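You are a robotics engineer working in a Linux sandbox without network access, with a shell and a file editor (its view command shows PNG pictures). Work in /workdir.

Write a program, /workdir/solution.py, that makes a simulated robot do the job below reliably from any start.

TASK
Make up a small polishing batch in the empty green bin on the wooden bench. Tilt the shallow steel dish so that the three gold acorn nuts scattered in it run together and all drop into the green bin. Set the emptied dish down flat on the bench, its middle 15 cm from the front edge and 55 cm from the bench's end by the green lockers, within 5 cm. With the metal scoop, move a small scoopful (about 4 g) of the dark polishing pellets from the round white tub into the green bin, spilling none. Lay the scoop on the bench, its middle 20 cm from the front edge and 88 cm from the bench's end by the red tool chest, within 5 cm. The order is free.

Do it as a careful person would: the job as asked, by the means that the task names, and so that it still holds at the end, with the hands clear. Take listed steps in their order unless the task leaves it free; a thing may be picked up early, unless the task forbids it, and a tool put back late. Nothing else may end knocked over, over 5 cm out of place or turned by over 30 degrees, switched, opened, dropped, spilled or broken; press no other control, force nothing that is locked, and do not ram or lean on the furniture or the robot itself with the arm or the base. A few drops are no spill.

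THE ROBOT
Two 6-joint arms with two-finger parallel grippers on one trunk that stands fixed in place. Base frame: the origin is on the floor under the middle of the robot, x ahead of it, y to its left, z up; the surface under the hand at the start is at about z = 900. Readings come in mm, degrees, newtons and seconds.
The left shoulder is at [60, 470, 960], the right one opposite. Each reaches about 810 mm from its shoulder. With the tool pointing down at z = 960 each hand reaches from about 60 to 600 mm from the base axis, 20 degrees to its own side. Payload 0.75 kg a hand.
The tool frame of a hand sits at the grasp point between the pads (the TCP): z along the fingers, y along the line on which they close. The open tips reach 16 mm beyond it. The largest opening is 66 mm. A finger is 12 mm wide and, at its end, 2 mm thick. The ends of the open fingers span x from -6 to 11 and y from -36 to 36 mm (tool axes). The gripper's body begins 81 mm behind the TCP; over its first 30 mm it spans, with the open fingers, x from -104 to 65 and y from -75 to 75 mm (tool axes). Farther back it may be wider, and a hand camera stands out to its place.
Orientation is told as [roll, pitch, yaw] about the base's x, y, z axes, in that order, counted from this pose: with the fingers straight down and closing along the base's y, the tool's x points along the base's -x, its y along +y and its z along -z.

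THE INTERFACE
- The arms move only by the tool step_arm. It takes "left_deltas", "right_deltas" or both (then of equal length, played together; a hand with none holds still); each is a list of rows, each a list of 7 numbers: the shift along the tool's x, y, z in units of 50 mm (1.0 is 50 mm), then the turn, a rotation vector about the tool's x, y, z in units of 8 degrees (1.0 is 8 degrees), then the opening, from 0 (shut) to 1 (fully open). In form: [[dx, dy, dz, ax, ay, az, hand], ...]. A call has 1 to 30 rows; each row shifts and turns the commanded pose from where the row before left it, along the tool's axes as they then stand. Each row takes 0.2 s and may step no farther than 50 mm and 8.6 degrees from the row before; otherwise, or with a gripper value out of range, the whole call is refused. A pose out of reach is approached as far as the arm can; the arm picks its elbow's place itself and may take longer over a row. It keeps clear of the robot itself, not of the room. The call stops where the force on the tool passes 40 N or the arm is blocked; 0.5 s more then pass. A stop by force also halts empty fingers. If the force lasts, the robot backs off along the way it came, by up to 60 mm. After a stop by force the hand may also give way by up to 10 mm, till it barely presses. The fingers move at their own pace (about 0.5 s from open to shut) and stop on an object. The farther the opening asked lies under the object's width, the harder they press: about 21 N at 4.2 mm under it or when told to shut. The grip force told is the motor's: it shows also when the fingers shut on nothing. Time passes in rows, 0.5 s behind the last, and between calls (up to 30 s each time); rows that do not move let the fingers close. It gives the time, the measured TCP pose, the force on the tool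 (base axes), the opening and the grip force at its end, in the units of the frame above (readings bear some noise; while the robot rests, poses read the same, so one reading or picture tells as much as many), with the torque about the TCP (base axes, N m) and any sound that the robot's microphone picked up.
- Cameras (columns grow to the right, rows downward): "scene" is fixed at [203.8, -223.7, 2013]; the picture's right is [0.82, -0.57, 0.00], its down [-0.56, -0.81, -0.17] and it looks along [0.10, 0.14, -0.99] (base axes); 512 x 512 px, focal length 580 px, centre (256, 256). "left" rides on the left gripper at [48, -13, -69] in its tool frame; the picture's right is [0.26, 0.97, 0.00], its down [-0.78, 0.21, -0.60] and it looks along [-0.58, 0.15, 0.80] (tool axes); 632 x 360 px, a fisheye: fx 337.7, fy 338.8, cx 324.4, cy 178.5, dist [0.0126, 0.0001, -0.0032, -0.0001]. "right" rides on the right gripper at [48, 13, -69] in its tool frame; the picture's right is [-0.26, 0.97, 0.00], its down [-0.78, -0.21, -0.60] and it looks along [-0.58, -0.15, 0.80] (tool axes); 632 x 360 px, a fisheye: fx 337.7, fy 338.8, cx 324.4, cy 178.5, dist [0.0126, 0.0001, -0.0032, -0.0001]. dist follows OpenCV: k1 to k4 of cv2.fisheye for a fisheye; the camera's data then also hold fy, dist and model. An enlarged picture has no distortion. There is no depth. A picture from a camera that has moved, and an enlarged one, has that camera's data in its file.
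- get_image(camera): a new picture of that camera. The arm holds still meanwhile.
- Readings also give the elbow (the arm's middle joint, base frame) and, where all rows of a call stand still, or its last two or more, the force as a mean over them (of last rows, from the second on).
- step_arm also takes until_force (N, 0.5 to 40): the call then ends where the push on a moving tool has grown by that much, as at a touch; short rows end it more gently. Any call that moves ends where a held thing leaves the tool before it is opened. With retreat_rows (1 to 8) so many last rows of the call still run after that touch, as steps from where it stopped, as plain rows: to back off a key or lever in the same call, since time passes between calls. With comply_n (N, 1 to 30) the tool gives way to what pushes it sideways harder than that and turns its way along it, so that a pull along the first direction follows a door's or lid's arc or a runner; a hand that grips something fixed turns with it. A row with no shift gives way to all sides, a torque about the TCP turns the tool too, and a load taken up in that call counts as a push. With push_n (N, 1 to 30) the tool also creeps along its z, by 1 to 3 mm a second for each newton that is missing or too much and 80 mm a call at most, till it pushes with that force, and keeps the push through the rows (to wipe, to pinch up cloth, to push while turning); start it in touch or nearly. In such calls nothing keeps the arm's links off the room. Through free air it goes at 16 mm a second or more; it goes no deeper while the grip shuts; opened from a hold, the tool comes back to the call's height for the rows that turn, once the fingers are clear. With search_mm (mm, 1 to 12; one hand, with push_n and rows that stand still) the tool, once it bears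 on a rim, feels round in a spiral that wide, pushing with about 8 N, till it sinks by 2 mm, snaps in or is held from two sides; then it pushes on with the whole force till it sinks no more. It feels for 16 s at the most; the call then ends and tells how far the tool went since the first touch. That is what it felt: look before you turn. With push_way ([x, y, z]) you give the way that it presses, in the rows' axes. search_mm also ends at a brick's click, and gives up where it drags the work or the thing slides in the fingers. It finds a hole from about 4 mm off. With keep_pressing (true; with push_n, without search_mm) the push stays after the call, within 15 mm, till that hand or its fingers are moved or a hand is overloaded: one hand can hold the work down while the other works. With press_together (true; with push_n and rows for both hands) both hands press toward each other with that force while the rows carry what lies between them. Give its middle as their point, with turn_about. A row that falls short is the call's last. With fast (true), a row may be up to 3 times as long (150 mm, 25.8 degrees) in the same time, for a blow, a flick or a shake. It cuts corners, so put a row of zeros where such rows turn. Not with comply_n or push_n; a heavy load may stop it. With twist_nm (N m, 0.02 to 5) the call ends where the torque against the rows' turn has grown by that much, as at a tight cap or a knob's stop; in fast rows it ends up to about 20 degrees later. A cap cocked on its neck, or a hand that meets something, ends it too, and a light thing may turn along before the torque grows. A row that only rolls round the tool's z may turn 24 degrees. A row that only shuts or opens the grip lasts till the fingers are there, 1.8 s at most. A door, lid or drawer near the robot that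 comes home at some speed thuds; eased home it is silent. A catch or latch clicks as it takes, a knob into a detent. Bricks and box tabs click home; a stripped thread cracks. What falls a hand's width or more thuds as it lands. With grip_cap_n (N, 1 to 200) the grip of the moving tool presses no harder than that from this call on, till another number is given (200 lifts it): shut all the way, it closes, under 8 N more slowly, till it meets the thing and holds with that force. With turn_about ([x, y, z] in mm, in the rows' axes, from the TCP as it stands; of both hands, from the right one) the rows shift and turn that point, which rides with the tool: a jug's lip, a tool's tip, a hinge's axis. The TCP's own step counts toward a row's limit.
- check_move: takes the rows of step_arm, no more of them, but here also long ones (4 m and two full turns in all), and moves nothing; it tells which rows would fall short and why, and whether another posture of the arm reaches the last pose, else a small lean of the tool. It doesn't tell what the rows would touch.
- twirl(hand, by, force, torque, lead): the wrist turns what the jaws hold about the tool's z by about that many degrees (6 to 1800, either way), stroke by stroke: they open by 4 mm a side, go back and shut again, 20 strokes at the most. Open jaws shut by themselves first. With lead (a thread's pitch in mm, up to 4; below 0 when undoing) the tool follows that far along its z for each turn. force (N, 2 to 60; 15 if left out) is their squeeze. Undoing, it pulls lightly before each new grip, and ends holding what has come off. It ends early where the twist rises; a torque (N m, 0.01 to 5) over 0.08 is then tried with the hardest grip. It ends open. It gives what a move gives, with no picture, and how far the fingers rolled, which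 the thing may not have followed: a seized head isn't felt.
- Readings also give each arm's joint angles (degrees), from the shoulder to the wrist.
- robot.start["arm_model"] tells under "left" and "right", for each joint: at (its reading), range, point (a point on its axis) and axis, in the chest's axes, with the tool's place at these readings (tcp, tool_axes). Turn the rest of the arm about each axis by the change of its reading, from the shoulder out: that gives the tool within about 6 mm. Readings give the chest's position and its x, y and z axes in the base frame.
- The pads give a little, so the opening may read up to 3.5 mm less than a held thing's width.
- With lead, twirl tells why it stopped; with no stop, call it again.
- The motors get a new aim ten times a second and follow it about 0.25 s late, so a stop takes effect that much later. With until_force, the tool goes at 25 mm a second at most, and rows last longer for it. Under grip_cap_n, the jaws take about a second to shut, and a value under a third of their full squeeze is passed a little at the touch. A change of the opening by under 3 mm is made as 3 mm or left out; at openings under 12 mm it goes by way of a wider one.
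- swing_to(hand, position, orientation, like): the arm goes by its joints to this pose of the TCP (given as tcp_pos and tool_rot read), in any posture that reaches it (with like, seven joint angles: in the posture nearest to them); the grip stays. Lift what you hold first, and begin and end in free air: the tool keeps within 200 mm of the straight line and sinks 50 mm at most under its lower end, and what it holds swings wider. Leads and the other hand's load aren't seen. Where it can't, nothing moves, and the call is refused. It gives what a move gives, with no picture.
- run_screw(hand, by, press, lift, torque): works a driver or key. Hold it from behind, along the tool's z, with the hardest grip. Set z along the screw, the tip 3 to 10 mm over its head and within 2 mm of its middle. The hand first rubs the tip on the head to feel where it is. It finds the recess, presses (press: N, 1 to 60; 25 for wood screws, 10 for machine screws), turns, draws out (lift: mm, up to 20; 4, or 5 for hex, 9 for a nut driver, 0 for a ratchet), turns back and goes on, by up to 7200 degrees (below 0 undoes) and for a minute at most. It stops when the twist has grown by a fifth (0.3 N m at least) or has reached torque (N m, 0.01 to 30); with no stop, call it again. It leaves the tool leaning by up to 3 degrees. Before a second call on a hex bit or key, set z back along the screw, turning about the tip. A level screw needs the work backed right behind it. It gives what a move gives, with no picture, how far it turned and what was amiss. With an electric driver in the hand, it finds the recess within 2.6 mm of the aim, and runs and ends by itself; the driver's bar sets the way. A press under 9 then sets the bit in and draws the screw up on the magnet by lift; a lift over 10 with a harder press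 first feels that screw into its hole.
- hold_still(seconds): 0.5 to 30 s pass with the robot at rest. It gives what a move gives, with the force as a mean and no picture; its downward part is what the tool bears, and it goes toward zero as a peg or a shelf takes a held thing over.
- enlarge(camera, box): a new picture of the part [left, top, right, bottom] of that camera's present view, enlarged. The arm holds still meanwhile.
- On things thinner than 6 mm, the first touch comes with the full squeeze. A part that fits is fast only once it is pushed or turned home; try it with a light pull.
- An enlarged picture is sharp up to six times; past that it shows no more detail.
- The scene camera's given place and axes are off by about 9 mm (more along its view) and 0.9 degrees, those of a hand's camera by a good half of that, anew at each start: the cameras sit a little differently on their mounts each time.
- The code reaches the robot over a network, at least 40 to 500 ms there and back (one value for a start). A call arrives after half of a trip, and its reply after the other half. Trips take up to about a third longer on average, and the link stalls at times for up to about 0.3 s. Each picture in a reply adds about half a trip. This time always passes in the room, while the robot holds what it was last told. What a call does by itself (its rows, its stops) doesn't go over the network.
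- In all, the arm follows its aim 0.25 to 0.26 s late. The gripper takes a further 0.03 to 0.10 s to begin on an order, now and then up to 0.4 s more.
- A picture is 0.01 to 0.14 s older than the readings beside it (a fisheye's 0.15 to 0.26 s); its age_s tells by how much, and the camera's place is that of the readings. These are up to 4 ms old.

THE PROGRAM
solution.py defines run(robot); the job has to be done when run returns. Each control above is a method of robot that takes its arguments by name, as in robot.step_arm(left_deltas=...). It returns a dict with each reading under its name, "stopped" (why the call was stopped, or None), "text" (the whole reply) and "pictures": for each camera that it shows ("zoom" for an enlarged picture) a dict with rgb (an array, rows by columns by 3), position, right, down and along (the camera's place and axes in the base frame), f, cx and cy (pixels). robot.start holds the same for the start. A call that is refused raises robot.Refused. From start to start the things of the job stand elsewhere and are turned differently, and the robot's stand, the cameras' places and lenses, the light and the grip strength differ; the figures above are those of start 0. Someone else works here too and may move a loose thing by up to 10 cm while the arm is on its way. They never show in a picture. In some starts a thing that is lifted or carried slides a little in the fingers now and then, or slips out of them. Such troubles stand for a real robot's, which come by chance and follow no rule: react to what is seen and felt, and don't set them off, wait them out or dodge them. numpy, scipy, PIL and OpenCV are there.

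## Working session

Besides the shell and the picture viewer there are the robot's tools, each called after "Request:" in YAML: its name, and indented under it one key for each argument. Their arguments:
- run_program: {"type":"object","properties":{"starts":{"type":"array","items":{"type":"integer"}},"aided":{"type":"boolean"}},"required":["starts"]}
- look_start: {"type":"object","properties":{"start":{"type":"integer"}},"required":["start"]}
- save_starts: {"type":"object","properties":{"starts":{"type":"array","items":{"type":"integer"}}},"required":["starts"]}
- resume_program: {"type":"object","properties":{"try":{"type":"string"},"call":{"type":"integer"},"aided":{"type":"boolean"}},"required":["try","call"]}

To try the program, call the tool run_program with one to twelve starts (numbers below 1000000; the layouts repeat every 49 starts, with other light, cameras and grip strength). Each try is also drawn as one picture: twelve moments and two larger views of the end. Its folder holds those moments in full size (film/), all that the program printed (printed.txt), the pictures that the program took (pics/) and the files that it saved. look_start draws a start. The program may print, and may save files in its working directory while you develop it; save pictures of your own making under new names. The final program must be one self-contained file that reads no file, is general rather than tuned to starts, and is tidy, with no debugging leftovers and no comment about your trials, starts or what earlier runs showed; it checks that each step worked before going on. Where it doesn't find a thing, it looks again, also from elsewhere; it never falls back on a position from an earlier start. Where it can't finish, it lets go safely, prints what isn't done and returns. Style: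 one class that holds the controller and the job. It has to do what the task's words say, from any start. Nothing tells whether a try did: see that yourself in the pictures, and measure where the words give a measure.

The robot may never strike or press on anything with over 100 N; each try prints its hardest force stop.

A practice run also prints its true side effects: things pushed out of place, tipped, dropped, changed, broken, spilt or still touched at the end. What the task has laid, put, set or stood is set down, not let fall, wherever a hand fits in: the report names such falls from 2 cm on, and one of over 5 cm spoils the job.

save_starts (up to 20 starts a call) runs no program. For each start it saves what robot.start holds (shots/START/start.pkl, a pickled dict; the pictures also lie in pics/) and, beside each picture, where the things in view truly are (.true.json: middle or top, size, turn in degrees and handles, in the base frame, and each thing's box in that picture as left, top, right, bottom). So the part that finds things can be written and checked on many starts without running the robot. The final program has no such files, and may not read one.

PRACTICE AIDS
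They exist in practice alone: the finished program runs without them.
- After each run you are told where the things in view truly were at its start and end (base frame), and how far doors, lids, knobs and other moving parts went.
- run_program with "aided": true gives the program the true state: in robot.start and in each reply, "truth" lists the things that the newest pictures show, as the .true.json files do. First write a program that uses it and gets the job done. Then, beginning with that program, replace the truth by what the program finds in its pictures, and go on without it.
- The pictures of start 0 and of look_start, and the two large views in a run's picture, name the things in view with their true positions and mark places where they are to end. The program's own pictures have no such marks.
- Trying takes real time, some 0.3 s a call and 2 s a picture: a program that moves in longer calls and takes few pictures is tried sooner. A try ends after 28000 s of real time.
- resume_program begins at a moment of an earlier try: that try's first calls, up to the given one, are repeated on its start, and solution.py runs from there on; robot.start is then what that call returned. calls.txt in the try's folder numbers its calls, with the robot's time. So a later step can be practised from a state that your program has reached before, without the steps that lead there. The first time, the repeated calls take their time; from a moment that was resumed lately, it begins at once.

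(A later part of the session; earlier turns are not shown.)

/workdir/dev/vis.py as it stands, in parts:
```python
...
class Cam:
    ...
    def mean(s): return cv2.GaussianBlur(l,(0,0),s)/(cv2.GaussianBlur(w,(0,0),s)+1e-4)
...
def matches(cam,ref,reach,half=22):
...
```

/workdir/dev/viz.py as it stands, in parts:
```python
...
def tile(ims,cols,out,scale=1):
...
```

View /workdir/dev/m.png

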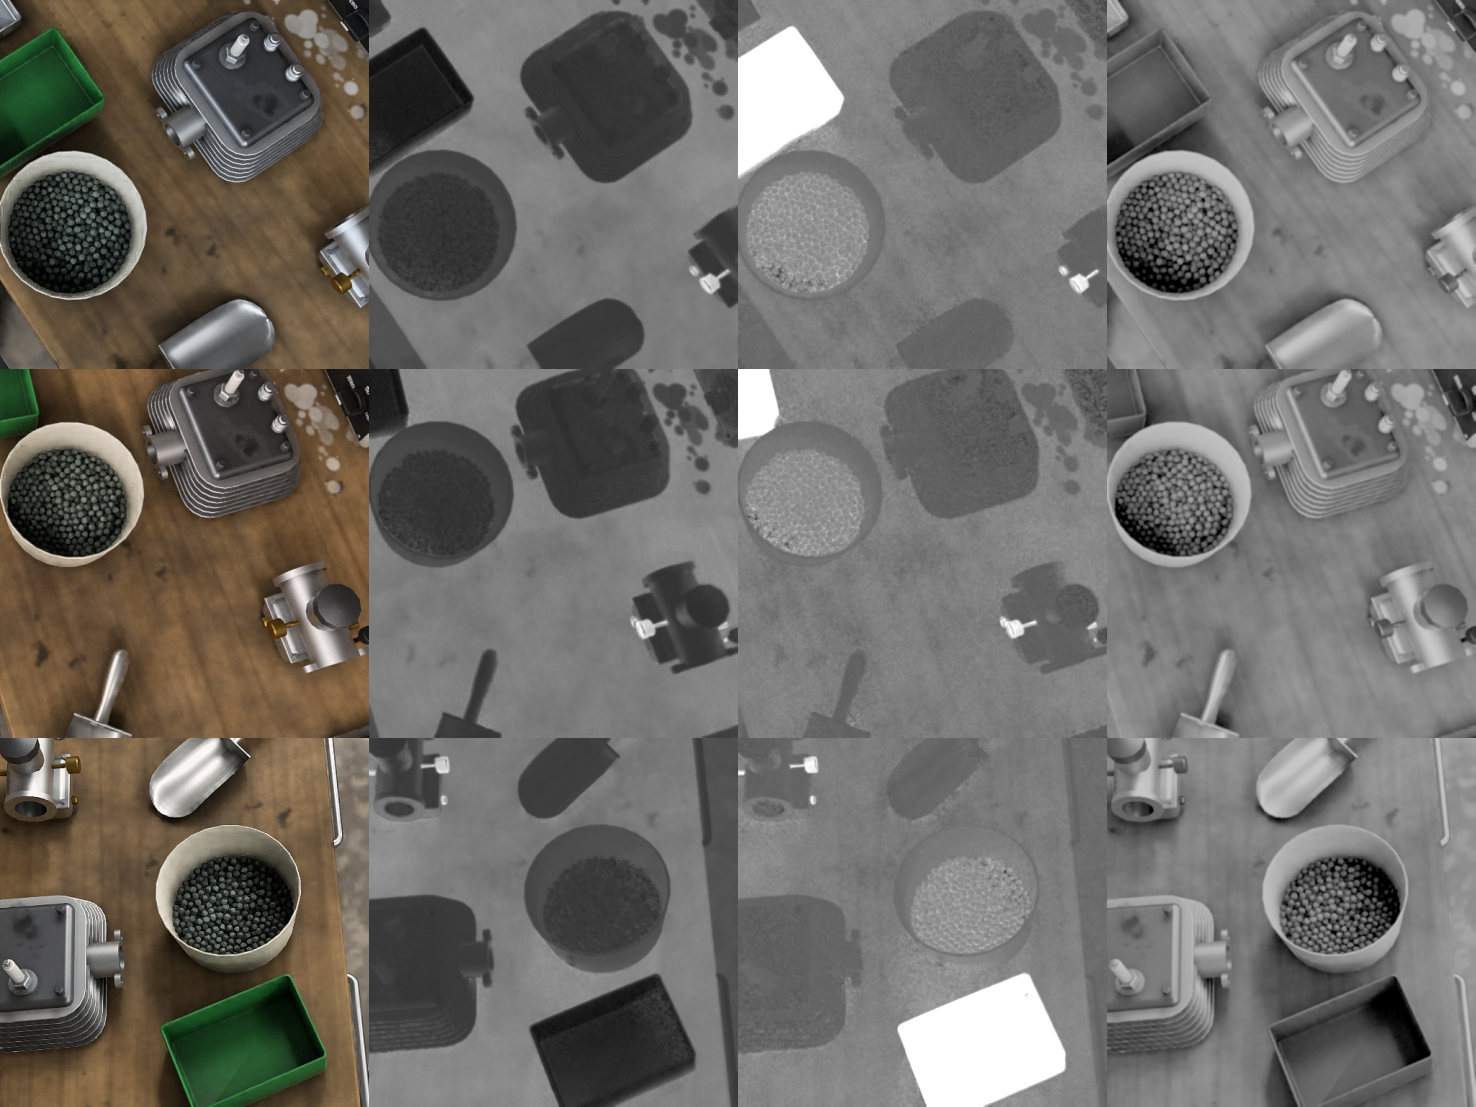

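```bash
mkdir -p /workdir/src; cd /workdir/src; cat > a_geom.py <<'E'
"""Make up a polishing batch: a scoopful of pellets and three nuts go into the green bin.

The cameras and the arms' joints are first calibrated against the grain of the bench top. Things are
then found by fitting their outlines to the pictures, and are looked at again before each contact.
Lengths are in mm and angles in degrees; a pose is a pair (position, rotation matrix) in the base frame.
"""
from types import SimpleNamespace

import cv2
import numpy as np
from scipy.optimize import least_squares, minimize
from scipy.spatial.transform import Rotation

BENCH = 900.0
UP = np.array([0.0, 0.0, 1.0])
DOWN = np.diag([-1.0, 1.0, -1.0])  # the tool pointing straight down

# The arms. Joint values are (yaw, shoulder, elbow, roll, pitch, twist); postures are the right arm's.
SHOULDER = {"left": np.array([60.0, 470.0, 960.0]), "right": np.array([60.0, -470.0, 960.0])}
MIRROR = {"left": np.array([-1, 1, 1, -1, 1, -1]), "right": np.ones(6)}
UPPER_ARM, FOREARM, HAND, CRANK = 305.9, 300.0, 200.0, 11.3
JOINT_LOW = np.array([-170, -100, 10, -170, 12, -170])
JOINT_HIGH = np.array([170, 68, 165, 170, 124, 170])
FRICTION_LOW = np.array([-0.25, -1.2, -0.6, -0.3, -0.5, -0.25])  # how far each joint trails its aim
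FRICTION_HIGH = np.array([0.25, 0.35, 0.6, 0.3, 0.5, 0.25])
PARKED = np.array([-35, -30, 85, 0, 110, 0])
CALIBRATION_POSTURES = np.array([[-15, -10, 100, 35, 95, -35], [55, -15, 105, -50, 90, -115],
                                 [45, -10, 90, -45, 95, 10], [50, -5, 92, -20, 95, 110],
                                 [-35, -40, 120, 40, 80, 115], [-20, 22, 60, 55, 115, 95]])
END_POSTURE = {"left": np.array([-10, -3, 64, -16, 113, 65]), "right": np.array([-42, 10, 48, -18, 98, 32])}
GRIPPER = np.array([[x, y, z] for x in (-104, -50, 0, 65) for y in (-28, 28) for z in (-81, -125)]
                   + [[x, y, z] for x in (-30, 35) for y in (-75, 75) for z in (-81, -111)]
                   + [[x, y, z] for x in (-40, 40) for y in (-40, 40) for z in (-160, -230)]
                   + [[0, y, z] for y in (-30, 30) for z in (0, -40)], float)

# A flat map of the bench's front part.
CELL = 2.0
MAP = np.stack(np.meshgrid(np.arange(150, 850, CELL), np.arange(-800, 800, CELL), [BENCH], indexing="ij"),
               -1)[:, :, 0]


def spin(vector):
    return Rotation.from_rotvec(np.radians(vector)).as_matrix()


def spin_of(rotation):
    return np.degrees(Rotation.from_matrix(rotation).as_rotvec())


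def rx(angle):
    c, s = np.cos(np.radians(angle)), np.sin(np.radians(angle))
    return np.array([[1, 0, 0], [0, c, -s], [0, s, c]])


def ry(angle):
    c, s = np.cos(np.radians(angle)), np.sin(np.radians(angle))
    return np.array([[c, 0, s], [0, 1, 0], [-s, 0, c]])


def rz(angle):
    c, s = np.cos(np.radians(angle)), np.sin(np.radians(angle))
    return np.array([[c, -s, 0], [s, c, 0], [0, 0, 1]])


def bearing(vector):
    return np.degrees(np.arctan2(vector[1], vector[0]))


def place(pose, points):
    return pose[0] + np.asarray(points, float) @ pose[1].T


def chain(first, second):
    return place(first, second[0]), first[1] @ second[1]


def inverse(pose):
    return -pose[1].T @ pose[0], pose[1].T


def shifted(pose, shift):
    return pose[0] + shift, pose[1]


def tool_pose(hand, q):
    upper, fore = rz(q[0]) @ ry(q[1] + CRANK), rz(q[0]) @ ry(q[1] + q[2])
    tool = fore @ rz(q[3]) @ ry(q[4]) @ rz(q[5])
    return SHOULDER[hand] + UPPER_ARM * upper[:, 2] + FOREARM * fore[:, 2] + HAND * tool[:, 2], tool


def joints_for(hand, pose):
    """The joint values that bring the tool to a pose, or as near as the arm is long."""
    wrist = pose[0] - HAND * pose[1][:, 2] - SHOULDER[hand]
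    span = np.clip(np.linalg.norm(wrist), 20, UPPER_ARM + FOREARM - 0.01)
    lean = np.arctan2(np.hypot(*wrist[:2]), wrist[2])
    upper = np.degrees(lean - np.arccos((UPPER_ARM ** 2 + span ** 2 - FOREARM ** 2) / (2 * UPPER_ARM * span)))
    fore = np.degrees(lean + np.arccos((FOREARM ** 2 + span ** 2 - UPPER_ARM ** 2) / (2 * FOREARM * span)))
    m = (rz(bearing(wrist)) @ ry(fore)).T @ pose[1]
    return np.array([bearing(wrist), upper - CRANK, fore - upper + CRANK, bearing(m[:, 2]),
                     np.degrees(np.arccos(np.clip(m[2, 2], -1, 1))), bearing([-m[2, 0], m[2, 1]])])


def between(poses, step=30.0, swing=6.0):
    """The poses after the first, filled in so that no step is longer or turns farther than given."""
    path = []
    for (p0, r0), (p1, r1) in zip(poses, poses[1:]):
        turn = spin_of(r0.T @ r1)
        count = int(np.ceil(max(np.linalg.norm(p1 - p0) / step, np.linalg.norm(turn) / swing, 1)))
        path += [(p0 + (p1 - p0) * k / count, r0 @ spin(turn * k / count)) for k in range(1, count + 1)]
    return path


def ease(hand, poses):
    """How far the joints stay from their limits along a way; below zero it cannot be followed."""
    q = np.array([joints_for(hand, pose) for pose in poses[:1] + between(poses, 40, 12)])
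    if len(q) > 1 and np.abs(np.diff(q, axis=0)).max() > 90:
        return -90.0
    return min((q - JOINT_LOW).min(), (JOINT_HIGH - q).min())


E
cat > b_vision.py <<'E'
def lens(view, angle):
    return angle * (1 + np.polyval([*view.dist[::-1], 0], angle * angle))


def project(view, points, pose=None):
    position, rotation = pose or view.pose
    d = (np.asarray(points, float) - position) @ rotation
    off_axis = np.hypot(d[..., 0], d[..., 1]) + 1e-9
    if view.dist is None:
        scale = 1 / np.maximum(d[..., 2], 1e-3)
    else:
        scale = lens(view, np.arctan2(off_axis, d[..., 2])) / off_axis
    return np.clip(view.centre + view.focal * d[..., :2] * scale[..., None], -3000, 3000)


def rays(view, pixels):
    """Directions in the camera's own axes."""
    m = (np.asarray(pixels, float) - view.centre) / view.focal
    radius = np.linalg.norm(m, axis=-1, keepdims=True) + 1e-9
    angle = np.arctan(radius)
    if view.dist is not None:
        for _ in range(6):
            angle = angle + radius - lens(view, angle)
    return np.concatenate([m / radius * np.sin(angle), np.cos(angle)], -1)


def landing(pose, directions, height=BENCH):
    d = directions @ pose[1].T
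    return pose[0] + d * (height - pose[0][2]) / np.minimum(d[..., 2:], -1e-3)


def sample(view, image, points, pose=None):
    pixels = project(view, points, pose).astype(np.float32).reshape(-1, np.shape(points)[-2], 2)
    return cv2.remap(image.astype(np.float32), pixels, None, cv2.INTER_LINEAR).reshape(np.shape(points)[:-1])


def nudged(pose, change):
    return pose[0] + change[:3], spin(change[3:]) @ pose[1]


def blur(image, sigma):
    return cv2.GaussianBlur(image.astype(np.float32), (0, 0), sigma)


def tones(rgb):
    """Warmth, greenness and lightness of each pixel, on a logarithmic scale."""
    red, green, blue = np.log(blur(rgb, 0.8) + 6).transpose(2, 0, 1)
    return np.dstack([red - blue, green - (red + blue) / 2, (red + green + blue) / 3])


def wood_tone(tone):
    """The commonest brown among the pixels."""
    brown = tone[(np.abs(tone - [0.8, 0.05, 4.7]) < [0.45, 0.12, 0.9]).all(-1)]
    if len(brown) < 500:
        raise RuntimeError("a camera does not see the bench")
    middle = np.median(brown, 0)
    return np.median(brown[(np.abs(brown - middle) < [0.15, 0.07, 0.6]).all(-1)], 0)


def is_wood(view):
    warm, green, light = view.tone.transpose(2, 0, 1)
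    return (np.abs(warm) < 0.2) & (np.abs(green) < 0.07) & (light > -0.9) & (light < 0.5)


def grain(view, pose):
    """The wood's pattern as the view shows it on the map, and where it shows it."""
    wood = cv2.morphologyEx(is_wood(view).astype(np.uint8), cv2.MORPH_CLOSE, np.ones((3, 3)))
    wood = cv2.erode(wood, np.ones((7, 7)), borderValue=0)
    d = MAP - pose[0]
    reach = np.linalg.norm(d, axis=2)
    sharp = (reach ** 2 < -3.5 * d[..., 2] * view.focal[0]) & (d @ pose[1][:, 2] > 0.3 * reach)
    seen = ((sample(view, wood, MAP, pose) > 0.99) & sharp).astype(np.float32)
    light = sample(view, view.tone[..., 2], MAP, pose) * seen
    fine, coarse = (blur(light, sigma) / (blur(seen, sigma) + 1e-4) for sigma in (1.2, 6))
    return np.tanh((fine - coarse) / 0.06) * seen, seen


def match_grain(view, pose, reference, reach, half=22):
    """Pairs of rays of the view and the points of the reference map that show the same grain."""
    def correlate(area, patch):
        return cv2.matchTemplate(area, patch, cv2.TM_CCORR)

    pattern, seen = grain(view, pose)
    n = int(reach / CELL)
    known_pattern, known = (np.pad(image, n) for image in reference)
    here, there = [], []
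    for i in range(0, len(MAP) - 2 * half, half):
        for j in range(0, MAP.shape[1] - 2 * half, half):
            box = np.s_[i:i + 2 * half, j:j + 2 * half]
            wide = np.s_[i:i + 2 * (half + n), j:j + 2 * (half + n)]
            patch, mask = pattern[box], seen[box]
            if mask.mean() < 0.5:
                continue
            power = correlate(known_pattern[wide] ** 2, mask) * correlate(known[wide], patch ** 2)
            shared = np.minimum(1, correlate(known[wide], mask) / (0.4 * mask.size))
            score = correlate(known_pattern[wide], patch) / np.sqrt(np.maximum(power, 1e-3)) * shared
            k, l = np.unravel_index(score.argmax(), score.shape)
            if score[k, l] > 0.5 and 0 < min(k, l) and max(k, l) < 2 * n:
                peak = [0.5 * (a - c) / (a - 2 * b + c - 1e-9)
                        for a, b, c in (score[k - 1:k + 2, l], score[k, l - 1:l + 2])]
                here.append(MAP[box][mask > 0].mean(0))
                there.append(here[-1] + CELL * np.array([k - n + peak[0], l - n + peak[1], 0]))
    return (np.reshape(here, (-1, 3)) - pose[0]) @ pose[1], np.reshape(there, (-1, 3))


def register(view, reference):
    """Those matches of a hand's view with the map that agree on one place of its camera."""
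    def misses(change):
        return (landing(nudged(view.pose, change), directions) - points)[:, :2]

    change, leeway = np.zeros(6), np.array([20, 20, 20, 4, 4, 4])
    for reach, scatter in ((80, 6), (20, 2), (8, 1)):
        directions, points = match_grain(view, nudged(view.pose, change), reference, reach)
        if len(points) < 8:
            return directions[:0], points[:0]
        for scale in (4 * scatter, scatter):
            change = least_squares(lambda x: np.append(misses(x), x / leeway), change, loss="cauchy",
                                   f_scale=scale, x_scale=leeway).x
    good = np.linalg.norm(misses(change), axis=1) < 2.5
    good &= good.mean() > 0.6 and good.sum() >= 8
    return directions[good], points[good]


def fill(shape, outlines):
    mask = np.zeros(shape[:2], np.uint8)
    for outline in outlines:
        cv2.fillConvexPoly(mask, cv2.convexHull(np.round(outline * 16).astype(np.int32)), 1, cv2.LINE_8, 4)
    return mask


def silhouette(view, name, pose):
    return fill(view.tone.shape, [project(view, place(pose, part)) for part in SHAPES[name]])


def contour(view, name, pose, spacing=4.0):
    """Pixels along a thing's outline in a view, with their outward normals one mm long."""
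    hulls = [cv2.convexHull(project(view, place(pose, part)).astype(np.float32))[:, 0] for part in SHAPES[name]]
    pixels_per_mm = view.focal[0] / np.linalg.norm(pose[0] - view.pose[0])
    points, normals = [], []
    for hull in hulls:
        sides = np.roll(hull, -1, 0) - hull
        lengths = np.linalg.norm(sides, axis=1) + 1e-9
        ends = np.cumsum(lengths)
        along = np.linspace(0, ends[-1], 1 + int(ends[-1] / (spacing * pixels_per_mm)), endpoint=False)
        k = np.searchsorted(ends, along, side="right")
        points.append(hull[k] + sides[k] * (1 - (ends[k] - along) / lengths[k])[:, None])
        normals.append(sides[k, ::-1] * [1, -1] / lengths[k, None] * pixels_per_mm)
    points, normals = np.concatenate(points), np.concatenate(normals)
    outer = np.ones(len(points), bool)
    for hull in hulls if len(hulls) > 1 else []:
        sides, offsets = np.roll(hull, -1, 0) - hull, (points + normals)[:, None] - hull
        outer &= (sides[:, 0] * offsets[..., 1] - sides[:, 1] * offsets[..., 0] < 0).any(1)
    return points[outer], normals[outer]


def flanks(view, evidence, name, pose, depths):
    """The mean evidence just inside and just outside each point of a thing's outline."""
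    points, normals = contour(view, name, pose)
    pixels = points[:, None] + normals[:, None] * np.append(np.negative(depths), depths)[:, None]
    values = cv2.remap(evidence, pixels.astype(np.float32), None, cv2.INTER_LINEAR)
    return values[:, :len(depths)].mean(1), values[:, len(depths):].mean(1)


def fit_outline(name, sights, pose_of, steps, leeway=None):
    """Vary a thing's pose till its outline parts it best from its ground in all (view, evidence) pairs.

    Gives the pose and the shares of the outline that the pictures confirm and that they deny.
    """
    def cost(x, depths):
        contrast = [np.subtract(*flanks(*sight, name, pose_of(x), depths)) for sight in sights]
        return -sum(c.mean() for c in contrast) + (0 if leeway is None else 0.02 * np.sum((x / leeway) ** 2))

    x = np.zeros(len(steps))
    for depths, size in (([2, 5, 9, 14], 1.0), ([0.7, 1.5, 3, 5], 0.4), ([0.5, 1, 2], 0.15)):
        simplex = x + np.vstack([0 * x, np.diag(steps)]) * size
        x = minimize(cost, x, args=(depths,), method="Nelder-Mead",
                     options=dict(initial_simplex=simplex, xatol=0.3 * size, fatol=0.01)).x
    return (pose_of(x), *agreement(name, sights, pose_of(x)))


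def agreement(name, sights, pose):
    sides = [flanks(*sight, name, pose, [2.5, 4]) for sight in sights]
    confirmed = [np.mean((inside > 0.3) & (outside < -0.3)) for inside, outside in sides]
    denied = [np.mean(inside < -0.3) for inside, _ in sides]
    return max(confirmed), max(denied)


def candidates(name, sights, count=3):
    """The likeliest poses of a thing anywhere on the map."""
    height = max(part[:, 2].max() for part in SHAPES[name]) / 2
    ground = (MAP + height * UP)[::2, ::2]
    evidence = np.clip(sum(sample(view, image, ground) for view, image in sights), -1, 3)
    headings = np.arange(0, SYMMETRY[name], 8)
    scores = []
    for heading in headings:
        body = fill((71, 71), [(part @ rz(heading).T)[:, 1::-1] / (2 * CELL) + 35 for part in SHAPES[name]])
        rim = cv2.dilate(body, np.ones((9, 9))) - body
        scores.append(cv2.filter2D(evidence, -1, body / body.sum() - rim / rim.sum(),
                                   borderType=cv2.BORDER_CONSTANT))
    best, turned = np.max(scores, 0), np.argmax(scores, 0)
    poses = []
    for _ in range(count):
        cell = np.unravel_index(best.argmax(), best.shape)
        poses.append((ground[cell] - height * UP, rz(headings[turned[cell]])))
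        best[np.linalg.norm(ground - ground[cell], axis=2) < 50] = -9
    return poses


def step_along(values, coordinates, width=20):
    """Where a profile rises most steeply, and by how much."""
    rise = np.convolve(values, np.repeat([1, -1], width) / width, "valid")
    k = rise.argmax()
    return coordinates[k + width - 1:k + width + 1].mean(), rise[k]


E
cat > a_shapes.py <<'E'
def box(length, width, height):
    along = np.linspace(-0.5, 0.5, 7)
    ring = [(a, b) for a in along for b in along if 0.5 in (abs(a), abs(b))]
    return np.array([[a * length, b * width, z] for a, b in ring for z in (0, height)])


def cone(foot, rim, height):
    return np.array([rz(a) @ [r, 0, z] for a in range(0, 360, 10) for r, z in ((foot, 0), (rim, height))])


def ribs(*sections):
    """Points on arcs about the x axis, each given as (x, radius, height of its centre, half its angle)."""
    return np.array([[x, 0, z] + rx(a) @ [0, 0, -r] for x, r, z, half in sections
                     for a in np.linspace(-half, half, 13)])


# The things as convex parts; each has its origin on the bench under its middle, the scoop its nose at +x.
SHAPES = {"tub": [cone(74, 84, 80)], "bin": [box(160, 110, 60)], "dish": [box(120, 150, 25)],
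          "scoop": [ribs((-21, 35, 35, 98), (40, 37, 37, 85), (80, 37, 37, 65), (100, 35, 37, 42), (109, 30, 37, 15)),
                    ribs((-109.5, 2, 25, 180), (-105, 7, 25, 180), (-95, 9.5, 25, 180), (-75, 9.5, 25, 180),
                         (-45, 7.5, 25, 180), (-21, 7.5, 25, 180))]}
SYMMETRY = {"tub": 1, "bin": 180, "dish": 180, "scoop": 360}


E
cat > c_core.py <<'E'
class Job:
    """The controller of both arms and the job that they do."""

    def __init__(self, robot):
        self.robot = robot
        self.now = robot.start
        self.jaws = {hand: 1.0 for hand in SHOULDER}
        self.lead = {hand: np.zeros(6) for hand in SHOULDER}
        self.zero = {hand: np.zeros(6) for hand in SHOULDER}
        self.mount = {camera: np.zeros(6) for camera in ("scene", *SHOULDER)}
        self.wood, self.wide, self.things, self.held = {}, {}, {}, {}
        self.matches, self.pattern = [], None
        self.front, self.ends = -np.inf, {}

    # ---- moving

    def read_pose(self, hand):
        roll, pitch, yaw = self.now[hand + "_tool_rot"]
        return np.array(self.now[hand + "_tcp_pos"], float), rz(yaw) @ ry(pitch) @ rx(roll) @ DOWN

    def joints(self, hand):
        return joints_for(hand, self.read_pose(hand)) + self.zero[hand]

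    def pose(self, hand):
        return tool_pose(hand, self.joints(hand))

    def rows(self, hand, path):
        """Rows that take the joints through a path, each joint aimed ahead by what its friction holds back."""
        q = self.joints(hand)
        aims = [tool_pose(hand, q - self.zero[hand] + self.lead[hand])]
        for goal in path:
            self.lead[hand] = np.clip(self.lead[hand] + 4 * (goal - q), FRICTION_LOW, FRICTION_HIGH)
            aims.append(tool_pose(hand, goal - self.zero[hand] + self.lead[hand]))
            q = goal
        aims = aims[:1] + between(aims, 48, 8.4)
        steps = [chain(inverse(a), b) for a, b in zip(aims, aims[1:])]
        return [[*(shift / 50).tolist(), *(spin_of(turn) / 8).tolist(), self.jaws[hand]] for shift, turn in steps]

    def play(self, paths, **options):
        """Follow a joint path with each hand named; tells whether they were followed to the end."""
        rows = {hand: self.rows(hand, path) for hand, path in paths.items()}
        count = max(map(len, rows.values()))
        for hand in rows:
            rows[hand] += [[0.0] * 6 + [self.jaws[hand]]] * (count - len(rows[hand]))
        for first in range(0, count, 30):
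            self.now = self.robot.step_arm(**{hand + "_deltas": rows[hand][first:first + 30] for hand in rows},
                                           **options)
            if self.now["stopped"]:
                self.lead.update({hand: np.zeros(6) for hand in rows})
                return False
        return True

    def move(self, hand, *poses, step=30.0, swing=6.0, **options):
        """Take the tool along straight lines through the poses."""
        path = between([self.pose(hand), *poses], step, swing)
        return self.play({hand: [joints_for(hand, pose) for pose in path]}, **options)

    def settle(self, hand, pose, within=1.5):
        for _ in range(3):
            shift, turn = chain(inverse(self.pose(hand)), pose)
            if np.linalg.norm(shift) < within and np.linalg.norm(spin_of(turn)) < 0.6 * within:
                break
            self.move(hand, pose)

    def swing(self, goals):
        """Take each hand named straight to a set of joint values."""
        paths = {}
        for hand, goal in goals.items():
            q = self.joints(hand)
            paths[hand] = np.linspace(q, goal, 2 + int(np.abs(goal - q).max() / 6))[1:]
        return self.play(paths)

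    def grip(self, hand, opening):
        """Set the jaws and give the width that they come to."""
        self.jaws[hand] = opening
        self.now = self.robot.step_arm(**{hand + "_deltas": [[0.0] * 6 + [opening]] * 2})
        return self.now[hand + "_width"]

    # ---- seeing

    def camera_pose(self, view, zero, mount):
        if view.camera == "scene":
            return nudged(view.given, mount)
        return chain(tool_pose(view.camera, view.joints + zero), nudged(view.given, mount))

    def correct(self, view):
        view.pose = self.camera_pose(view, self.zero.get(view.camera), self.mount[view.camera])
        return view

    def view_of(self, camera, picture):
        axes = np.transpose([picture["right"], picture["down"], picture["along"]])
        view = SimpleNamespace(camera=camera, tone=tones(picture["rgb"]),
                               given=(np.array(picture["position"], float), Rotation.from_matrix(axes).as_matrix()),
                               focal=np.array([picture["f"], picture.get("fy", picture["f"])]),
                               centre=np.array([picture["cx"], picture["cy"]]),
                               dist=picture["dist"] if picture.get("model") == "fisheye" else None)
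        if camera != "scene":
            view.joints = joints_for(camera, self.read_pose(camera))
            view.given = chain(inverse(self.read_pose(camera)), view.given)
        if camera not in self.wood:
            self.wood[camera] = wood_tone(view.tone)
        view.tone = view.tone - self.wood[camera]
        return self.correct(view)

    def look(self, camera):
        self.wide[camera] = self.view_of(camera, self.robot.get_image(camera=camera)["pictures"][camera])
        return self.wide[camera]

    def look_at(self, camera, point, radius):
        """An enlarged picture of what lies within a radius of a point."""
        wide = self.wide[camera]
        if camera != "scene":
            wide.joints = joints_for(camera, self.read_pose(camera))
        self.correct(wide)
        size = np.array(wide.tone.shape[1::-1])
        half = np.minimum(size / size.min() * radius * wide.focal[0] / np.linalg.norm(point - wide.pose[0]), size / 2)
        middle = np.clip(project(wide, point), half, size - half)
        reply = self.robot.enlarge(camera=camera, box=[int(v) for v in (*(middle - half), *(middle + half))])
        return self.view_of(camera, reply["pictures"]["zoom"])

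    def map_grain(self):
        self.look("scene")
        tiles = [self.look_at("scene", np.array([480, y, BENCH]), 250) for y in (-480, -160, 160, 480)]
        patterns, seen = np.sum([grain(tile, tile.pose) for tile in tiles], 0)
        self.pattern = (patterns / np.maximum(seen, 1), np.minimum(seen, 1)), tiles[0].pose, self.wide["scene"]

    def add_matches(self, view):
        reference, mapped_from, _ = self.pattern
        directions, points = register(view, reference)
        if len(points):
            self.matches.append((view, directions, (points - mapped_from[0]) @ mapped_from[1], mapped_from))

    def calibrate(self):
        """Find the joints' zero errors and the cameras' true places that make all matches of grain agree."""
        def misses(x):
            zero, mount = dict(left=x[:6], right=x[6:12]), dict(left=x[12:18], right=x[18:24])
            scene = nudged(self.wide["scene"].given, x[24:])
            gaps = [(landing(self.camera_pose(view, zero[view.camera], mount[view.camera]), directions)
                     - landing(scene, from_above))[:, :2] for view, directions, from_above, _ in self.matches]
            return np.append(np.concatenate(gaps) / 3, x / leeway)

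        for hand in SHOULDER:
            if sum(view.camera == hand for view, *_ in self.matches) < 4:
                return False
        leeway = np.array([1.5, 1, 1, 3, 2.5, 2.5] * 2 + [5, 5, 7, 0.6, 0.6, 0.6] * 2 + [8, 8, 14, 0.8, 0.8, 0.8])
        fit = least_squares(misses, np.zeros(30), x_scale=leeway, loss="soft_l1", ftol=1e-4)
        self.zero = dict(left=fit.x[:6], right=fit.x[6:12])
        self.mount = dict(left=fit.x[12:18], right=fit.x[18:24], scene=fit.x[24:])
        self.misfit = 3 * np.median(np.abs(fit.fun[:-30]))
        return self.misfit < 2.5

    def measure_end(self, view, side):
        """The bench's front edge and its end to one side (+1 is left), if the view shows that corner."""
        x, y = np.arange(80, 620, CELL), side * np.arange(500, 1600, CELL)
        ground = np.stack(np.meshgrid(x, y, [BENCH], indexing="ij"), -1)[:, :, 0]
        wood = is_wood(view)
        seen = sample(view, wood | (view.tone[..., 2] > -0.9), ground)
        wood = sample(view, wood, ground)
        inner = np.abs(y) < abs(y[np.argmax(wood.sum(0))]) + 50
        front, rise = step_along(wood[:, inner].sum(1) / (seen[:, inner].sum(1) + 5), x)
        strip = (x > front + 10) & (x < front + 200)
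        end, fall = step_along(-wood[strip].sum(0) / (seen[strip].sum(0) + 5), y)
        return (front, end) if min(rise, fall) > 0.5 else None

    def survey(self):
        """Calibrate, and measure where the bench begins and ends."""
        self.swing({hand: PARKED * MIRROR[hand] for hand in SHOULDER})
        self.map_grain()
        for posture in CALIBRATION_POSTURES:
            self.swing({hand: posture * MIRROR[hand] for hand in SHOULDER})
            for hand in SHOULDER:
                self.add_matches(self.look(hand))
        if not self.calibrate():
            raise RuntimeError("the cameras could not be calibrated")
        self.swing({hand: END_POSTURE[hand] * MIRROR[hand] for hand in SHOULDER})
        corners = {hand: self.measure_end(self.look(hand), side) for hand, side in (("left", 1), ("right", -1))}
        self.swing({hand: PARKED * MIRROR[hand] for hand in SHOULDER})
        self.corners = corners
        if None in corners.values():
            raise RuntimeError("the bench's ends were not found")
        self.front = np.mean([front for front, _ in corners.values()])
        self.ends = {hand: end for hand, (_, end) in corners.items()}

    def evidence(self, view, name):
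        """For each pixel +1 where it looks like the thing, -1 where it is bare bench, and else 0."""
        warm, green, light = view.tone.transpose(2, 0, 1)
        other = np.clip((-warm - 0.24) / 0.12, -1, 1)
        if name == "bin":
            return np.where((green > 0.15) | (other < 0), np.clip((green - 0.25) / 0.15, -1, 1), 0).astype(np.float32)
        image = np.where((green > 0.3) | ((light < -0.95) & (other > 0)), 0, other)
        image[(warm > 0.15) & (green > 0.08)] = name == "dish"
        if name == "tub":
            image[(blur(green, 2) > 0.03) & (green < 0.3) & (other > 0) & (light < -0.3)] = 3
        rows, columns = np.mgrid[:len(image), :image.shape[1]]
        image[landing(view.pose, rays(view, np.dstack([columns, rows])))[..., 0] < self.front + 2] = 0
        for thing, pose in self.things.items():
            if thing != name and thing != "bin" and name != "tub":
                image[(silhouette(view, thing, pose) > 0) & (image > 0)] = 0
        return image.astype(np.float32)

    def fit_on_bench(self, name, sights, guess):
        def pose_of(x):
            return guess[0] + [x[0], x[1], 0], rz(x[2:].sum()) @ guess[1]

        sights = [(view, np.minimum(image, 1)) for view, image in sights]
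        return fit_outline(name, sights, pose_of, [6, 6] if name == "tub" else [6, 6, 5])

E
cat > harness.py <<'E'
import pickle, time, traceback
np.set_printoptions(precision=1, suppress=True, linewidth=220)
NAMES={'tub':'tub of tumbling media','bin':'finished bin','dish':'parts dish','scoop':'flour scoop'}
class Tap:
    def __init__(s,r): s.r=r; s.start=r.start; s.Refused=r.Refused; s.calls=[]; s.tr={}; s.note(r.start)
    def note(s,rep):
        t=rep.get('truth') or []
        if isinstance(t,dict): t=t['things']
        d={}
        for x in t: d.setdefault(x['name'],[]).append(x)
        s.tr.update(d); return {k:v for k,v in d.items() if k in NAMES.values() or 'nut' in k}
    def __getattr__(s,n):
        def f(**kw):
            rep=getattr(s.r,n)(**kw); t=s.note(rep)
            s.calls.append((n,kw if n!='step_arm' else {},{**{k:v for k,v in rep.items() if k not in('truth','text')},'tr':t}))
            if rep.get('stopped'): print('STOP',len(s.calls),rep['stopped'][:90])
            return rep
        return f
def T(j,name): return j.robot.tr[NAMES[name]][0]
def run(robot):
    j=Job(Tap(robot)); j.marks=[]
    try: experiment(j)
    except Exception: traceback.print_exc(limit=-3,file=__import__('sys').stdout)
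    pickle.dump(dict(start={k:v for k,v in robot.start.items()},calls=j.robot.calls,marks=j.marks,state={k:getattr(j,k,None) for k in('zero','mount','wood','things','held','front','ends')}),open('log.pkl','wb'))
E
cat > x1.py <<'E'
def experiment(j):
    try: j.survey()
    except RuntimeError as e: print(e)
    print('t',j.now['clock'],'views',len(j.matches),'misfit %.2f'%j.misfit,j.corners and [None if c is None else np.array(c) for c in j.corners.values()])
    v=j.look('scene')
    for name in('tub','bin','dish','scoop'):
        S=[(v,j.evidence(v,name))]; best=max((j.fit_on_bench(name,S,g) for g in candidates(name,S)),key=lambda r:r[1]-3*r[2])
        z=j.look_at('scene',best[0][0],150); pose,a,b=j.fit_on_bench(name,[(z,j.evidence(z,name))],best[0]); j.things[name]=pose; t=T(j,name)
        print(name,pose[0][:2]-t['centre'][:2],round((bearing(pose[1][:,0])-t['yaw']+45)%90-45,1),'%.2f %.2f'%(a,b),end='; ')
E
cat > build.sh <<'E'
#!/bin/bash
cd /workdir/src; cat a_geom.py a_shapes.py b_vision.py c_*.py > ../dev/lib.py
cat ../dev/lib.py harness.py "$@" > ../solution.py; python3 -m py_compile ../solution.py
E
chmod +x build.sh; ./build.sh x1.py
```

```text
(no output)
```

Request:
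run_program:
  starts: [1,11,27,39]
  aided: true

```text
start 1: the program ran to its end; ended at 42 s after 33 calls; force stops 0; side effects: none; picture: runs/015_start1/film.png
truly, at the start (base frame, mm): parts dish middle [470.0, 150.0, 912.0], turned 0.0 degrees; finished bin middle [452.0, 5.0, 930.0], turned -89.0 degrees; tarnished acorn nut middle [440.0, 170.0, 919.0], turned 0.0 degrees; tarnished acorn nut middle [470.0, 125.0, 919.0], turned 0.0 degrees; tarnished acorn nut middle [500.0, 170.0, 919.0], turned 0.0 degrees; main bench top top [730.0, -250.0, 900.0], turned -90.0 degrees; flour scoop middle [481.0, -399.0, 921.0], turned -105.0 degrees; tub of tumbling media middle [483.0, -163.0, 940.0], turned -170.0 degrees; idle screw middle [649.0, -400.0, 970.0], turned to 0.0 degrees (shut 0.0, open 180.0); carburettor top middle [700.0, -400.0, 1025.0], turned -90.0 degrees; relay drawer middle [490.0, 483.0, 767.0], slid to 0.0 (shut 0.0, open 304.0); bearing drawer middle [490.0, -494.0, 767.0], slid to 0.0 (shut 0.0, open 304.0); hex bolt middle [630.0, 650.0, 924.0], turned 17.0 degrees
truly, at the end (base frame, mm): parts dish middle [470.0, 150.0, 912.0], turned 0.0 degrees; finished bin middle [452.0, 5.0, 930.0], turned -89.0 degrees; tarnished acorn nut middle [440.0, 170.0, 919.0], turned 0.0 degrees; tarnished acorn nut middle [470.0, 125.0, 919.0], turned 0.0 degrees; tarnished acorn nut middle [500.0, 170.0, 919.0], turned 0.0 degrees; main bench top top [730.0, -250.0, 900.0], turned -90.0 degrees; flour scoop middle [481.0, -399.0, 921.0], turned -105.0 degrees; tub of tumbling media middle [483.0, -163.0, 940.0], turned -170.0 degrees
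truly, parts that move: idle screw turns from 0 (shut) to 180 (open) degrees: 0 at the start, 0 to 0 on the way, 0 at the end; relay drawer slides from 0 (shut) to 304 (open) mm: 0 at the start, 0 to 0 on the way, 0 at the end; bearing drawer slides from 0 (shut) to 304 (open) mm: 0 at the start, 0 to 0 on the way, 0 at the end; choke knob slides from 0 (shut) to 15 (open) mm: -0 at the start, -0 to -0 on the way, -0 at the end
the bench's ends were not found
t 40.0 views 12 misfit 0.92 [array([327., 803.]), None]
tub [-0.5 -4.6] -10.0 0.72 0.00; bin [-0.9 -0.8] 0.1 0.97 0.02; dish [-1.1  0.2] -0.1 0.94 0.01; scoop [0.1 0.8] -0.2 0.73 0.00;

start 11: the program ran to its end; ended at 53 s after 33 calls; force stops 0; side effects: none; picture: runs/015_start11/film.png
truly, at the start (base frame, mm): parts dish middle [370.0, 150.0, 912.0], turned 0.0 degrees; finished bin middle [320.0, -28.0, 930.0], turned -85.0 degrees; tarnished acorn nut middle [340.0, 170.0, 919.0], turned 0.0 degrees; tarnished acorn nut middle [370.0, 125.0, 919.0], turned 0.0 degrees; tarnished acorn nut middle [400.0, 170.0, 919.0], turned 0.0 degrees; main bench top top [630.0, -250.0, 900.0], turned -90.0 degrees; flour scoop middle [361.0, -457.0, 921.0], turned 138.0 degrees; tub of tumbling media middle [325.0, -194.0, 940.0], turned -179.0 degrees; new spark plug middle [590.0, 410.0, 944.0], turned 0.0 degrees; used spark plug middle [590.0, 370.0, 944.0], turned 0.0 degrees; hex bolt middle [530.0, 650.0, 924.0], turned 17.0 degrees; sooty spark plug middle [590.0, 330.0, 944.0], turned 0.0 degrees; fitted spark plug middle [600.0, -115.0, 1001.0], turned -90.0 degrees; relay drawer middle [390.0, 483.0, 767.0], slid to 0.0 (shut 0.0, open 304.0); spark plug rack middle [590.0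, 350.0, 912.0], turned -90.0 degrees; idle screw middle [549.0, -400.0, 970.0], turned to 0.0 degrees (shut 0.0, open 180.0)
truly, at the end (base frame, mm): parts dish middle [370.0, 150.0, 912.0], turned 0.0 degrees; finished bin middle [320.0, -28.0, 930.0], turned -85.0 degrees; tarnished acorn nut middle [340.0, 170.0, 919.0], turned 0.0 degrees; tarnished acorn nut middle [370.0, 125.0, 919.0], turned 0.0 degrees; tarnished acorn nut middle [400.0, 170.0, 919.0], turned 0.0 degrees; main bench top top [630.0, -250.0, 900.0], turned -90.0 degrees; flour scoop middle [361.0, -457.0, 921.0], turned 138.0 degrees; tub of tumbling media middle [325.0, -194.0, 940.0], turned -179.0 degrees; hex bolt middle [530.0, 650.0, 924.0], turned 17.0 degrees
truly, parts that move: relay drawer slides from 0 (shut) to 304 (open) mm: 0 at the start, 0 to 0 on the way, 0 at the end; idle screw turns from 0 (shut) to 180 (open) degrees: 0 at the start, 0 to 0 on the way, 0 at the end; choke knob slides from 0 (shut) to 15 (open) mm: -0 at the start, -0 to -0 on the way, -0 at the end; remote button slides from 0 (shut) to 5 (open) mm: -0 at the start, -0 to -0 on the way, -0 at the end
t 49.3 views 12 misfit 0.39 [array([233., 797.]), array([  241., -1299.])]
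tub [-1.  -1.3] -1.0 0.64 0.00; bin [-1.2 -1.7] -0.2 0.99 0.01; dish [-0.8 -1.3] -0.2 0.90 0.01; scoop [-2.7 -4.4] 0.1 0.64 0.01;

start 27: the program ran to its end; ended at 39 s after 33 calls; force stops 0; side effects: none; picture: runs/015_start27/film.png
truly, at the start (base frame, mm): parts dish middle [370.0, 250.0, 912.0], turned 0.0 degrees; finished bin middle [399.0, 91.0, 930.0], turned 94.0 degrees; tarnished acorn nut middle [340.0, 270.0, 919.0], turned 0.0 degrees; tarnished acorn nut middle [370.0, 225.0, 919.0], turned 0.0 degrees; tarnished acorn nut middle [400.0, 270.0, 919.0], turned 0.0 degrees; main bench top top [630.0, -150.0, 900.0], turned -90.0 degrees; flour scoop middle [419.0, -347.0, 921.0], turned -62.0 degrees; tub of tumbling media middle [307.0, -92.0, 940.0], turned -6.0 degrees; idle screw middle [549.0, -300.0, 970.0], turned to 0.0 degrees (shut 0.0, open 180.0); used spark plug middle [590.0, 470.0, 944.0], turned 0.0 degrees; new spark plug middle [590.0, 510.0, 944.0], turned 0.0 degrees; sooty spark plug middle [590.0, 430.0, 944.0], turned 0.0 degrees; horn fuse middle [600.0, -464.0, 937.0], turned -90.0 degrees; carburettor top middle [600.0, -300.0, 1025.0], turned -90.0 degrees; lamp fuse middle [600.0, -510.0, 937.0], turned -90.0 degrees; fan fuse middle [600.0, -556.0, 937.0], turned -90.0 degrees
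truly, at the end (base frame, mm): parts dish middle [370.0, 250.0, 912.0], turned 0.0 degrees; finished bin middle [399.0, 91.0, 930.0], turned 94.0 degrees; tarnished acorn nut middle [340.0, 270.0, 919.0], turned 0.0 degrees; tarnished acorn nut middle [370.0, 225.0, 919.0], turned 0.0 degrees; tarnished acorn nut middle [400.0, 270.0, 919.0], turned 0.0 degrees; main bench top top [630.0, -150.0, 900.0], turned -90.0 degrees; flour scoop middle [419.0, -347.0, 921.0], turned -62.0 degrees; tub of tumbling media middle [307.0, -92.0, 940.0], turned -6.0 degrees
truly, parts that move: idle screw turns from 0 (shut) to 180 (open) degrees: 0 at the start, 0 to 0 on the way, 0 at the end; choke knob slides from 0 (shut) to 15 (open) mm: -0 at the start, -0 to -0 on the way, -0 at the end; bearing drawer slides from 0 (shut) to 304 (open) mm: 0 at the start, 0 to 0 on the way, 0 at the end; remote button slides from 0 (shut) to 5 (open) mm: -0 at the start, -0 to -0 on the way, -0 at the end
the bench's ends were not found
t 37.8 views 12 misfit 0.58 [array([223., 909.]), None]
tub [2.1 3.5] 6.0 0.50 0.00; bin [1.8 5.6] -0.3 0.87 0.01; dish [0.7 7.7] 0.2 0.92 0.05; scoop [1.7 3. ] -0.2 0.76 0.00;

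start 39: the program ran to its end; ended at 39 s after 33 calls; force stops 0; side effects: none; picture: runs/015_start39/film.png
truly, at the start (base frame, mm): parts dish middle [420.0, 250.0, 912.0], turned 0.0 degrees; finished bin middle [420.0, 80.0, 930.0], turned 90.0 degrees; tarnished acorn nut middle [390.0, 270.0, 919.0], turned 0.0 degrees; tarnished acorn nut middle [420.0, 225.0, 919.0], turned 0.0 degrees; tarnished acorn nut middle [450.0, 270.0, 919.0], turned 0.0 degrees; main bench top top [680.0, -150.0, 900.0], turned -90.0 degrees; flour scoop middle [437.0, -280.0, 921.0], turned -154.0 degrees; tub of tumbling media middle [420.0, -90.0, 940.0], turned 0.0 degrees; idle screw middle [599.0, -300.0, 970.0], turned to 0.0 degrees (shut 0.0, open 180.0); used spark plug middle [640.0, 470.0, 944.0], turned 0.0 degrees; new spark plug middle [640.0, 510.0, 944.0], turned 0.0 degrees; sooty spark plug middle [640.0, 430.0, 944.0], turned 0.0 degrees; horn fuse middle [650.0, -464.0, 937.0], turned -90.0 degrees; lamp fuse middle [650.0, -510.0, 937.0], turned -90.0 degrees; carburettor top middle [650.0, -300.0, 1025.0], turned -90.0 degrees; fan fuse middle [650.0, -556.0, 937.0], turned -90.0 degrees
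truly, at the end (base frame, mm): parts dish middle [420.0, 250.0, 912.0], turned 0.0 degrees; finished bin middle [420.0, 80.0, 930.0], turned 90.0 degrees; tarnished acorn nut middle [390.0, 270.0, 919.0], turned 0.0 degrees; tarnished acorn nut middle [420.0, 225.0, 919.0], turned 0.0 degrees; tarnished acorn nut middle [450.0, 270.0, 919.0], turned 0.0 degrees; main bench top top [680.0, -150.0, 900.0], turned -90.0 degrees; flour scoop middle [437.0, -280.0, 921.0], turned -154.0 degrees; tub of tumbling media middle [420.0, -90.0, 940.0], turned 0.0 degrees
truly, parts that move: idle screw turns from 0 (shut) to 180 (open) degrees: 0 at the start, 0 to 0 on the way, 0 at the end; choke knob slides from 0 (shut) to 15 (open) mm: -0 at the start, -0 to -0 on the way, -0 at the end; bearing drawer slides from 0 (shut) to 304 (open) mm: 0 at the start, 0 to 0 on the way, 0 at the end; fuse drawer slides from 0 (shut) to 304 (open) mm: 0 at the start, 0 to 0 on the way, 0 at the end
t 37.8 views 12 misfit 0.67 [array([271., 907.]), array([  275., -1217.])]
tub [-7.7 -3.8] 0.0 0.61 0.00; bin [-6.1  0.2] 0.1 0.99 0.01; dish [-6.4  2. ] 0.0 0.95 0.02; scoop [-7.3 -1.2] 2.4 0.77 0.00;
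```

```bash
cd /workdir/dev; cat > replay.py <<'E'
from lib import *
import pickle
np.set_printoptions(precision=1, suppress=True, linewidth=220)
from viz import tile
class Replay:
    class Refused(Exception): pass
    def __init__(s,run):
        s.D=pickle.load(open(f'/workdir/runs/{run}/log.pkl','rb')); s.start=s.D['start']; s.calls=s.D['calls']; s.i=0
    def __getattr__(s,n):
        def f(**kw):
            c=s.calls[s.i]; s.i+=1; assert c[0]==n,(c[0],n,s.i); return c[2]
        return f
def views(run):
    """all pictures of a run as views under its final calibration"""
    r=Replay(run); j=Job(r); j.__dict__.update({k:v for k,v in r.D['state'].items() if v is not None}); out=[]
    for i,(n,kw,rep) in enumerate(r.calls):
        if 'left_tcp_pos' in rep: j.now=rep
        if n in('get_image','enlarge'):
            p=list(rep['pictures'].values())[0]; v=j.view_of(kw['camera'],p); v.rgb=p['rgb']; v.i=i+1; v.now=j.now; v.tr=rep['tr']; v.zoom=n=='enlarge'; v.tool={h:j.pose(h) for h in SHOULDER}; out.append(v)
    return j,out,r.D
def drawn(v,items,scale=1):
    im=cv2.resize(v.rgb,None,fx=scale,fy=scale,interpolation=cv2.INTER_CUBIC)
    for name,pose in items:
        for u in contour(v,name,pose,2.)[0]: cv2.circle(im,tuple(np.round((u+.5)*scale*8-4).astype(int)),7,(255,0,255),-1,cv2.LINE_AA,3)
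    return im
E
cat > r6.py <<'E'
from replay import *
ims=[]
for n in(1,11,27,39):
    j,V,D=views(f'015_start{n}')
    for h in('left','right'):
        vs=[v for v in V if v.camera==h]; m=np.max([v.tone[...,2] for v in vs],0)<-.75
        k,lab,st,_=cv2.connectedComponentsWithStats(m.astype(np.uint8)); big=np.argsort(-st[1:,4])[:2]+1
        cam=nudged(vs[0].given,j.mount[h]); tips=[]
        for b in big:
            u=np.argwhere(lab==b)[:,::-1]; d=rays(vs[0],u)@cam[1].T; P=cam[0]+d*(16-cam[0][2])/d[:,2:]
            ok=(abs(abs(P[:,1])-34)<9); P=P[ok]; tips.append(P[P[:,0].argmax()][:2])
        print(n,h,'zero',j.zero[h],'mount',j.mount[h],'tips',np.array(sorted(tips,key=lambda t:t[1])).ravel())
    print('  scene',j.mount['scene'])
    ims+=[[v for v in V if v.camera=='right'][-1].rgb]
ims+=[[v for v in V if v.camera=='left'][-1].rgb,np.uint8(m*255)]
tile(ims,3,'m.png',.8)
E
python3 r6.py
```

```text
1 left zero [ 0.8 -0.3  0.8 -1.9 -0.8 -1.9] mount [-2.1  4.4  1.  -0.2 -0.3 -0.1] tips [  8.  -34.6   7.3  37.8]
1 right zero [-0.6  0.  -0.2  0.9  0.8  1.7] mount [ 2.4  1.1 -2.6 -0.4 -0.   0.1] tips [  9.4 -32.8   8.9  34.1]
  scene [ -7.4 -22.4  -1.7   0.5  -0.5  -1.5]
11 left zero [-0.7  0.1 -0.2  1.7  0.2  1.4] mount [-1.2 -3.2 -4.6 -0.1 -0.   0.1] tips [ -8.2 -39.9   8.2  34. ]
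11 right zero [ 0.2 -0.2  0.3 -1.2  0.2  4.1] mount [  3.4   0.8 -14.1  -0.    0.1   0.2] tips [  9.5 -34.4  -7.5  39.3]
  scene [  1.2  -9.8 -14.4   0.6  -0.1   1. ]
27 left zero [ 0.4 -0.1  0.3  2.4  0.2  3.8] mount [  0.4   7.3 -11.   -0.2  -0.5   0.1] tips [  9.1 -34.1   8.9  37.8]
27 right zero [ 0.3  0.1 -0.6 -0.7  0.  -1.4] mount [ 0.1  1.5  7.7 -0.1 -0.  -0.1] tips [  8.4 -32.6   8.6  35.6]
  scene [-10.6  -4.1  29.9   1.2   0.    0.7]
39 left zero [-0.2 -0.6  1.2  1.7  0.2 -1.2] mount [-0.1 -0.7 -1.4  0.3 -0.4 -0. ] tips [  7.1 -34.4   7.8  40.5]
39 right zero [ 1.3 -0.4  0.5 -3.5  0.9 -0.3] mount [-0.5  1.7 -4.2 -0.3 -0.1 -0. ] tips [  8.  -33.9   8.5  34.7]
  scene [-2.5 -8.5  0.7  0.9  0.7  0.1]
```

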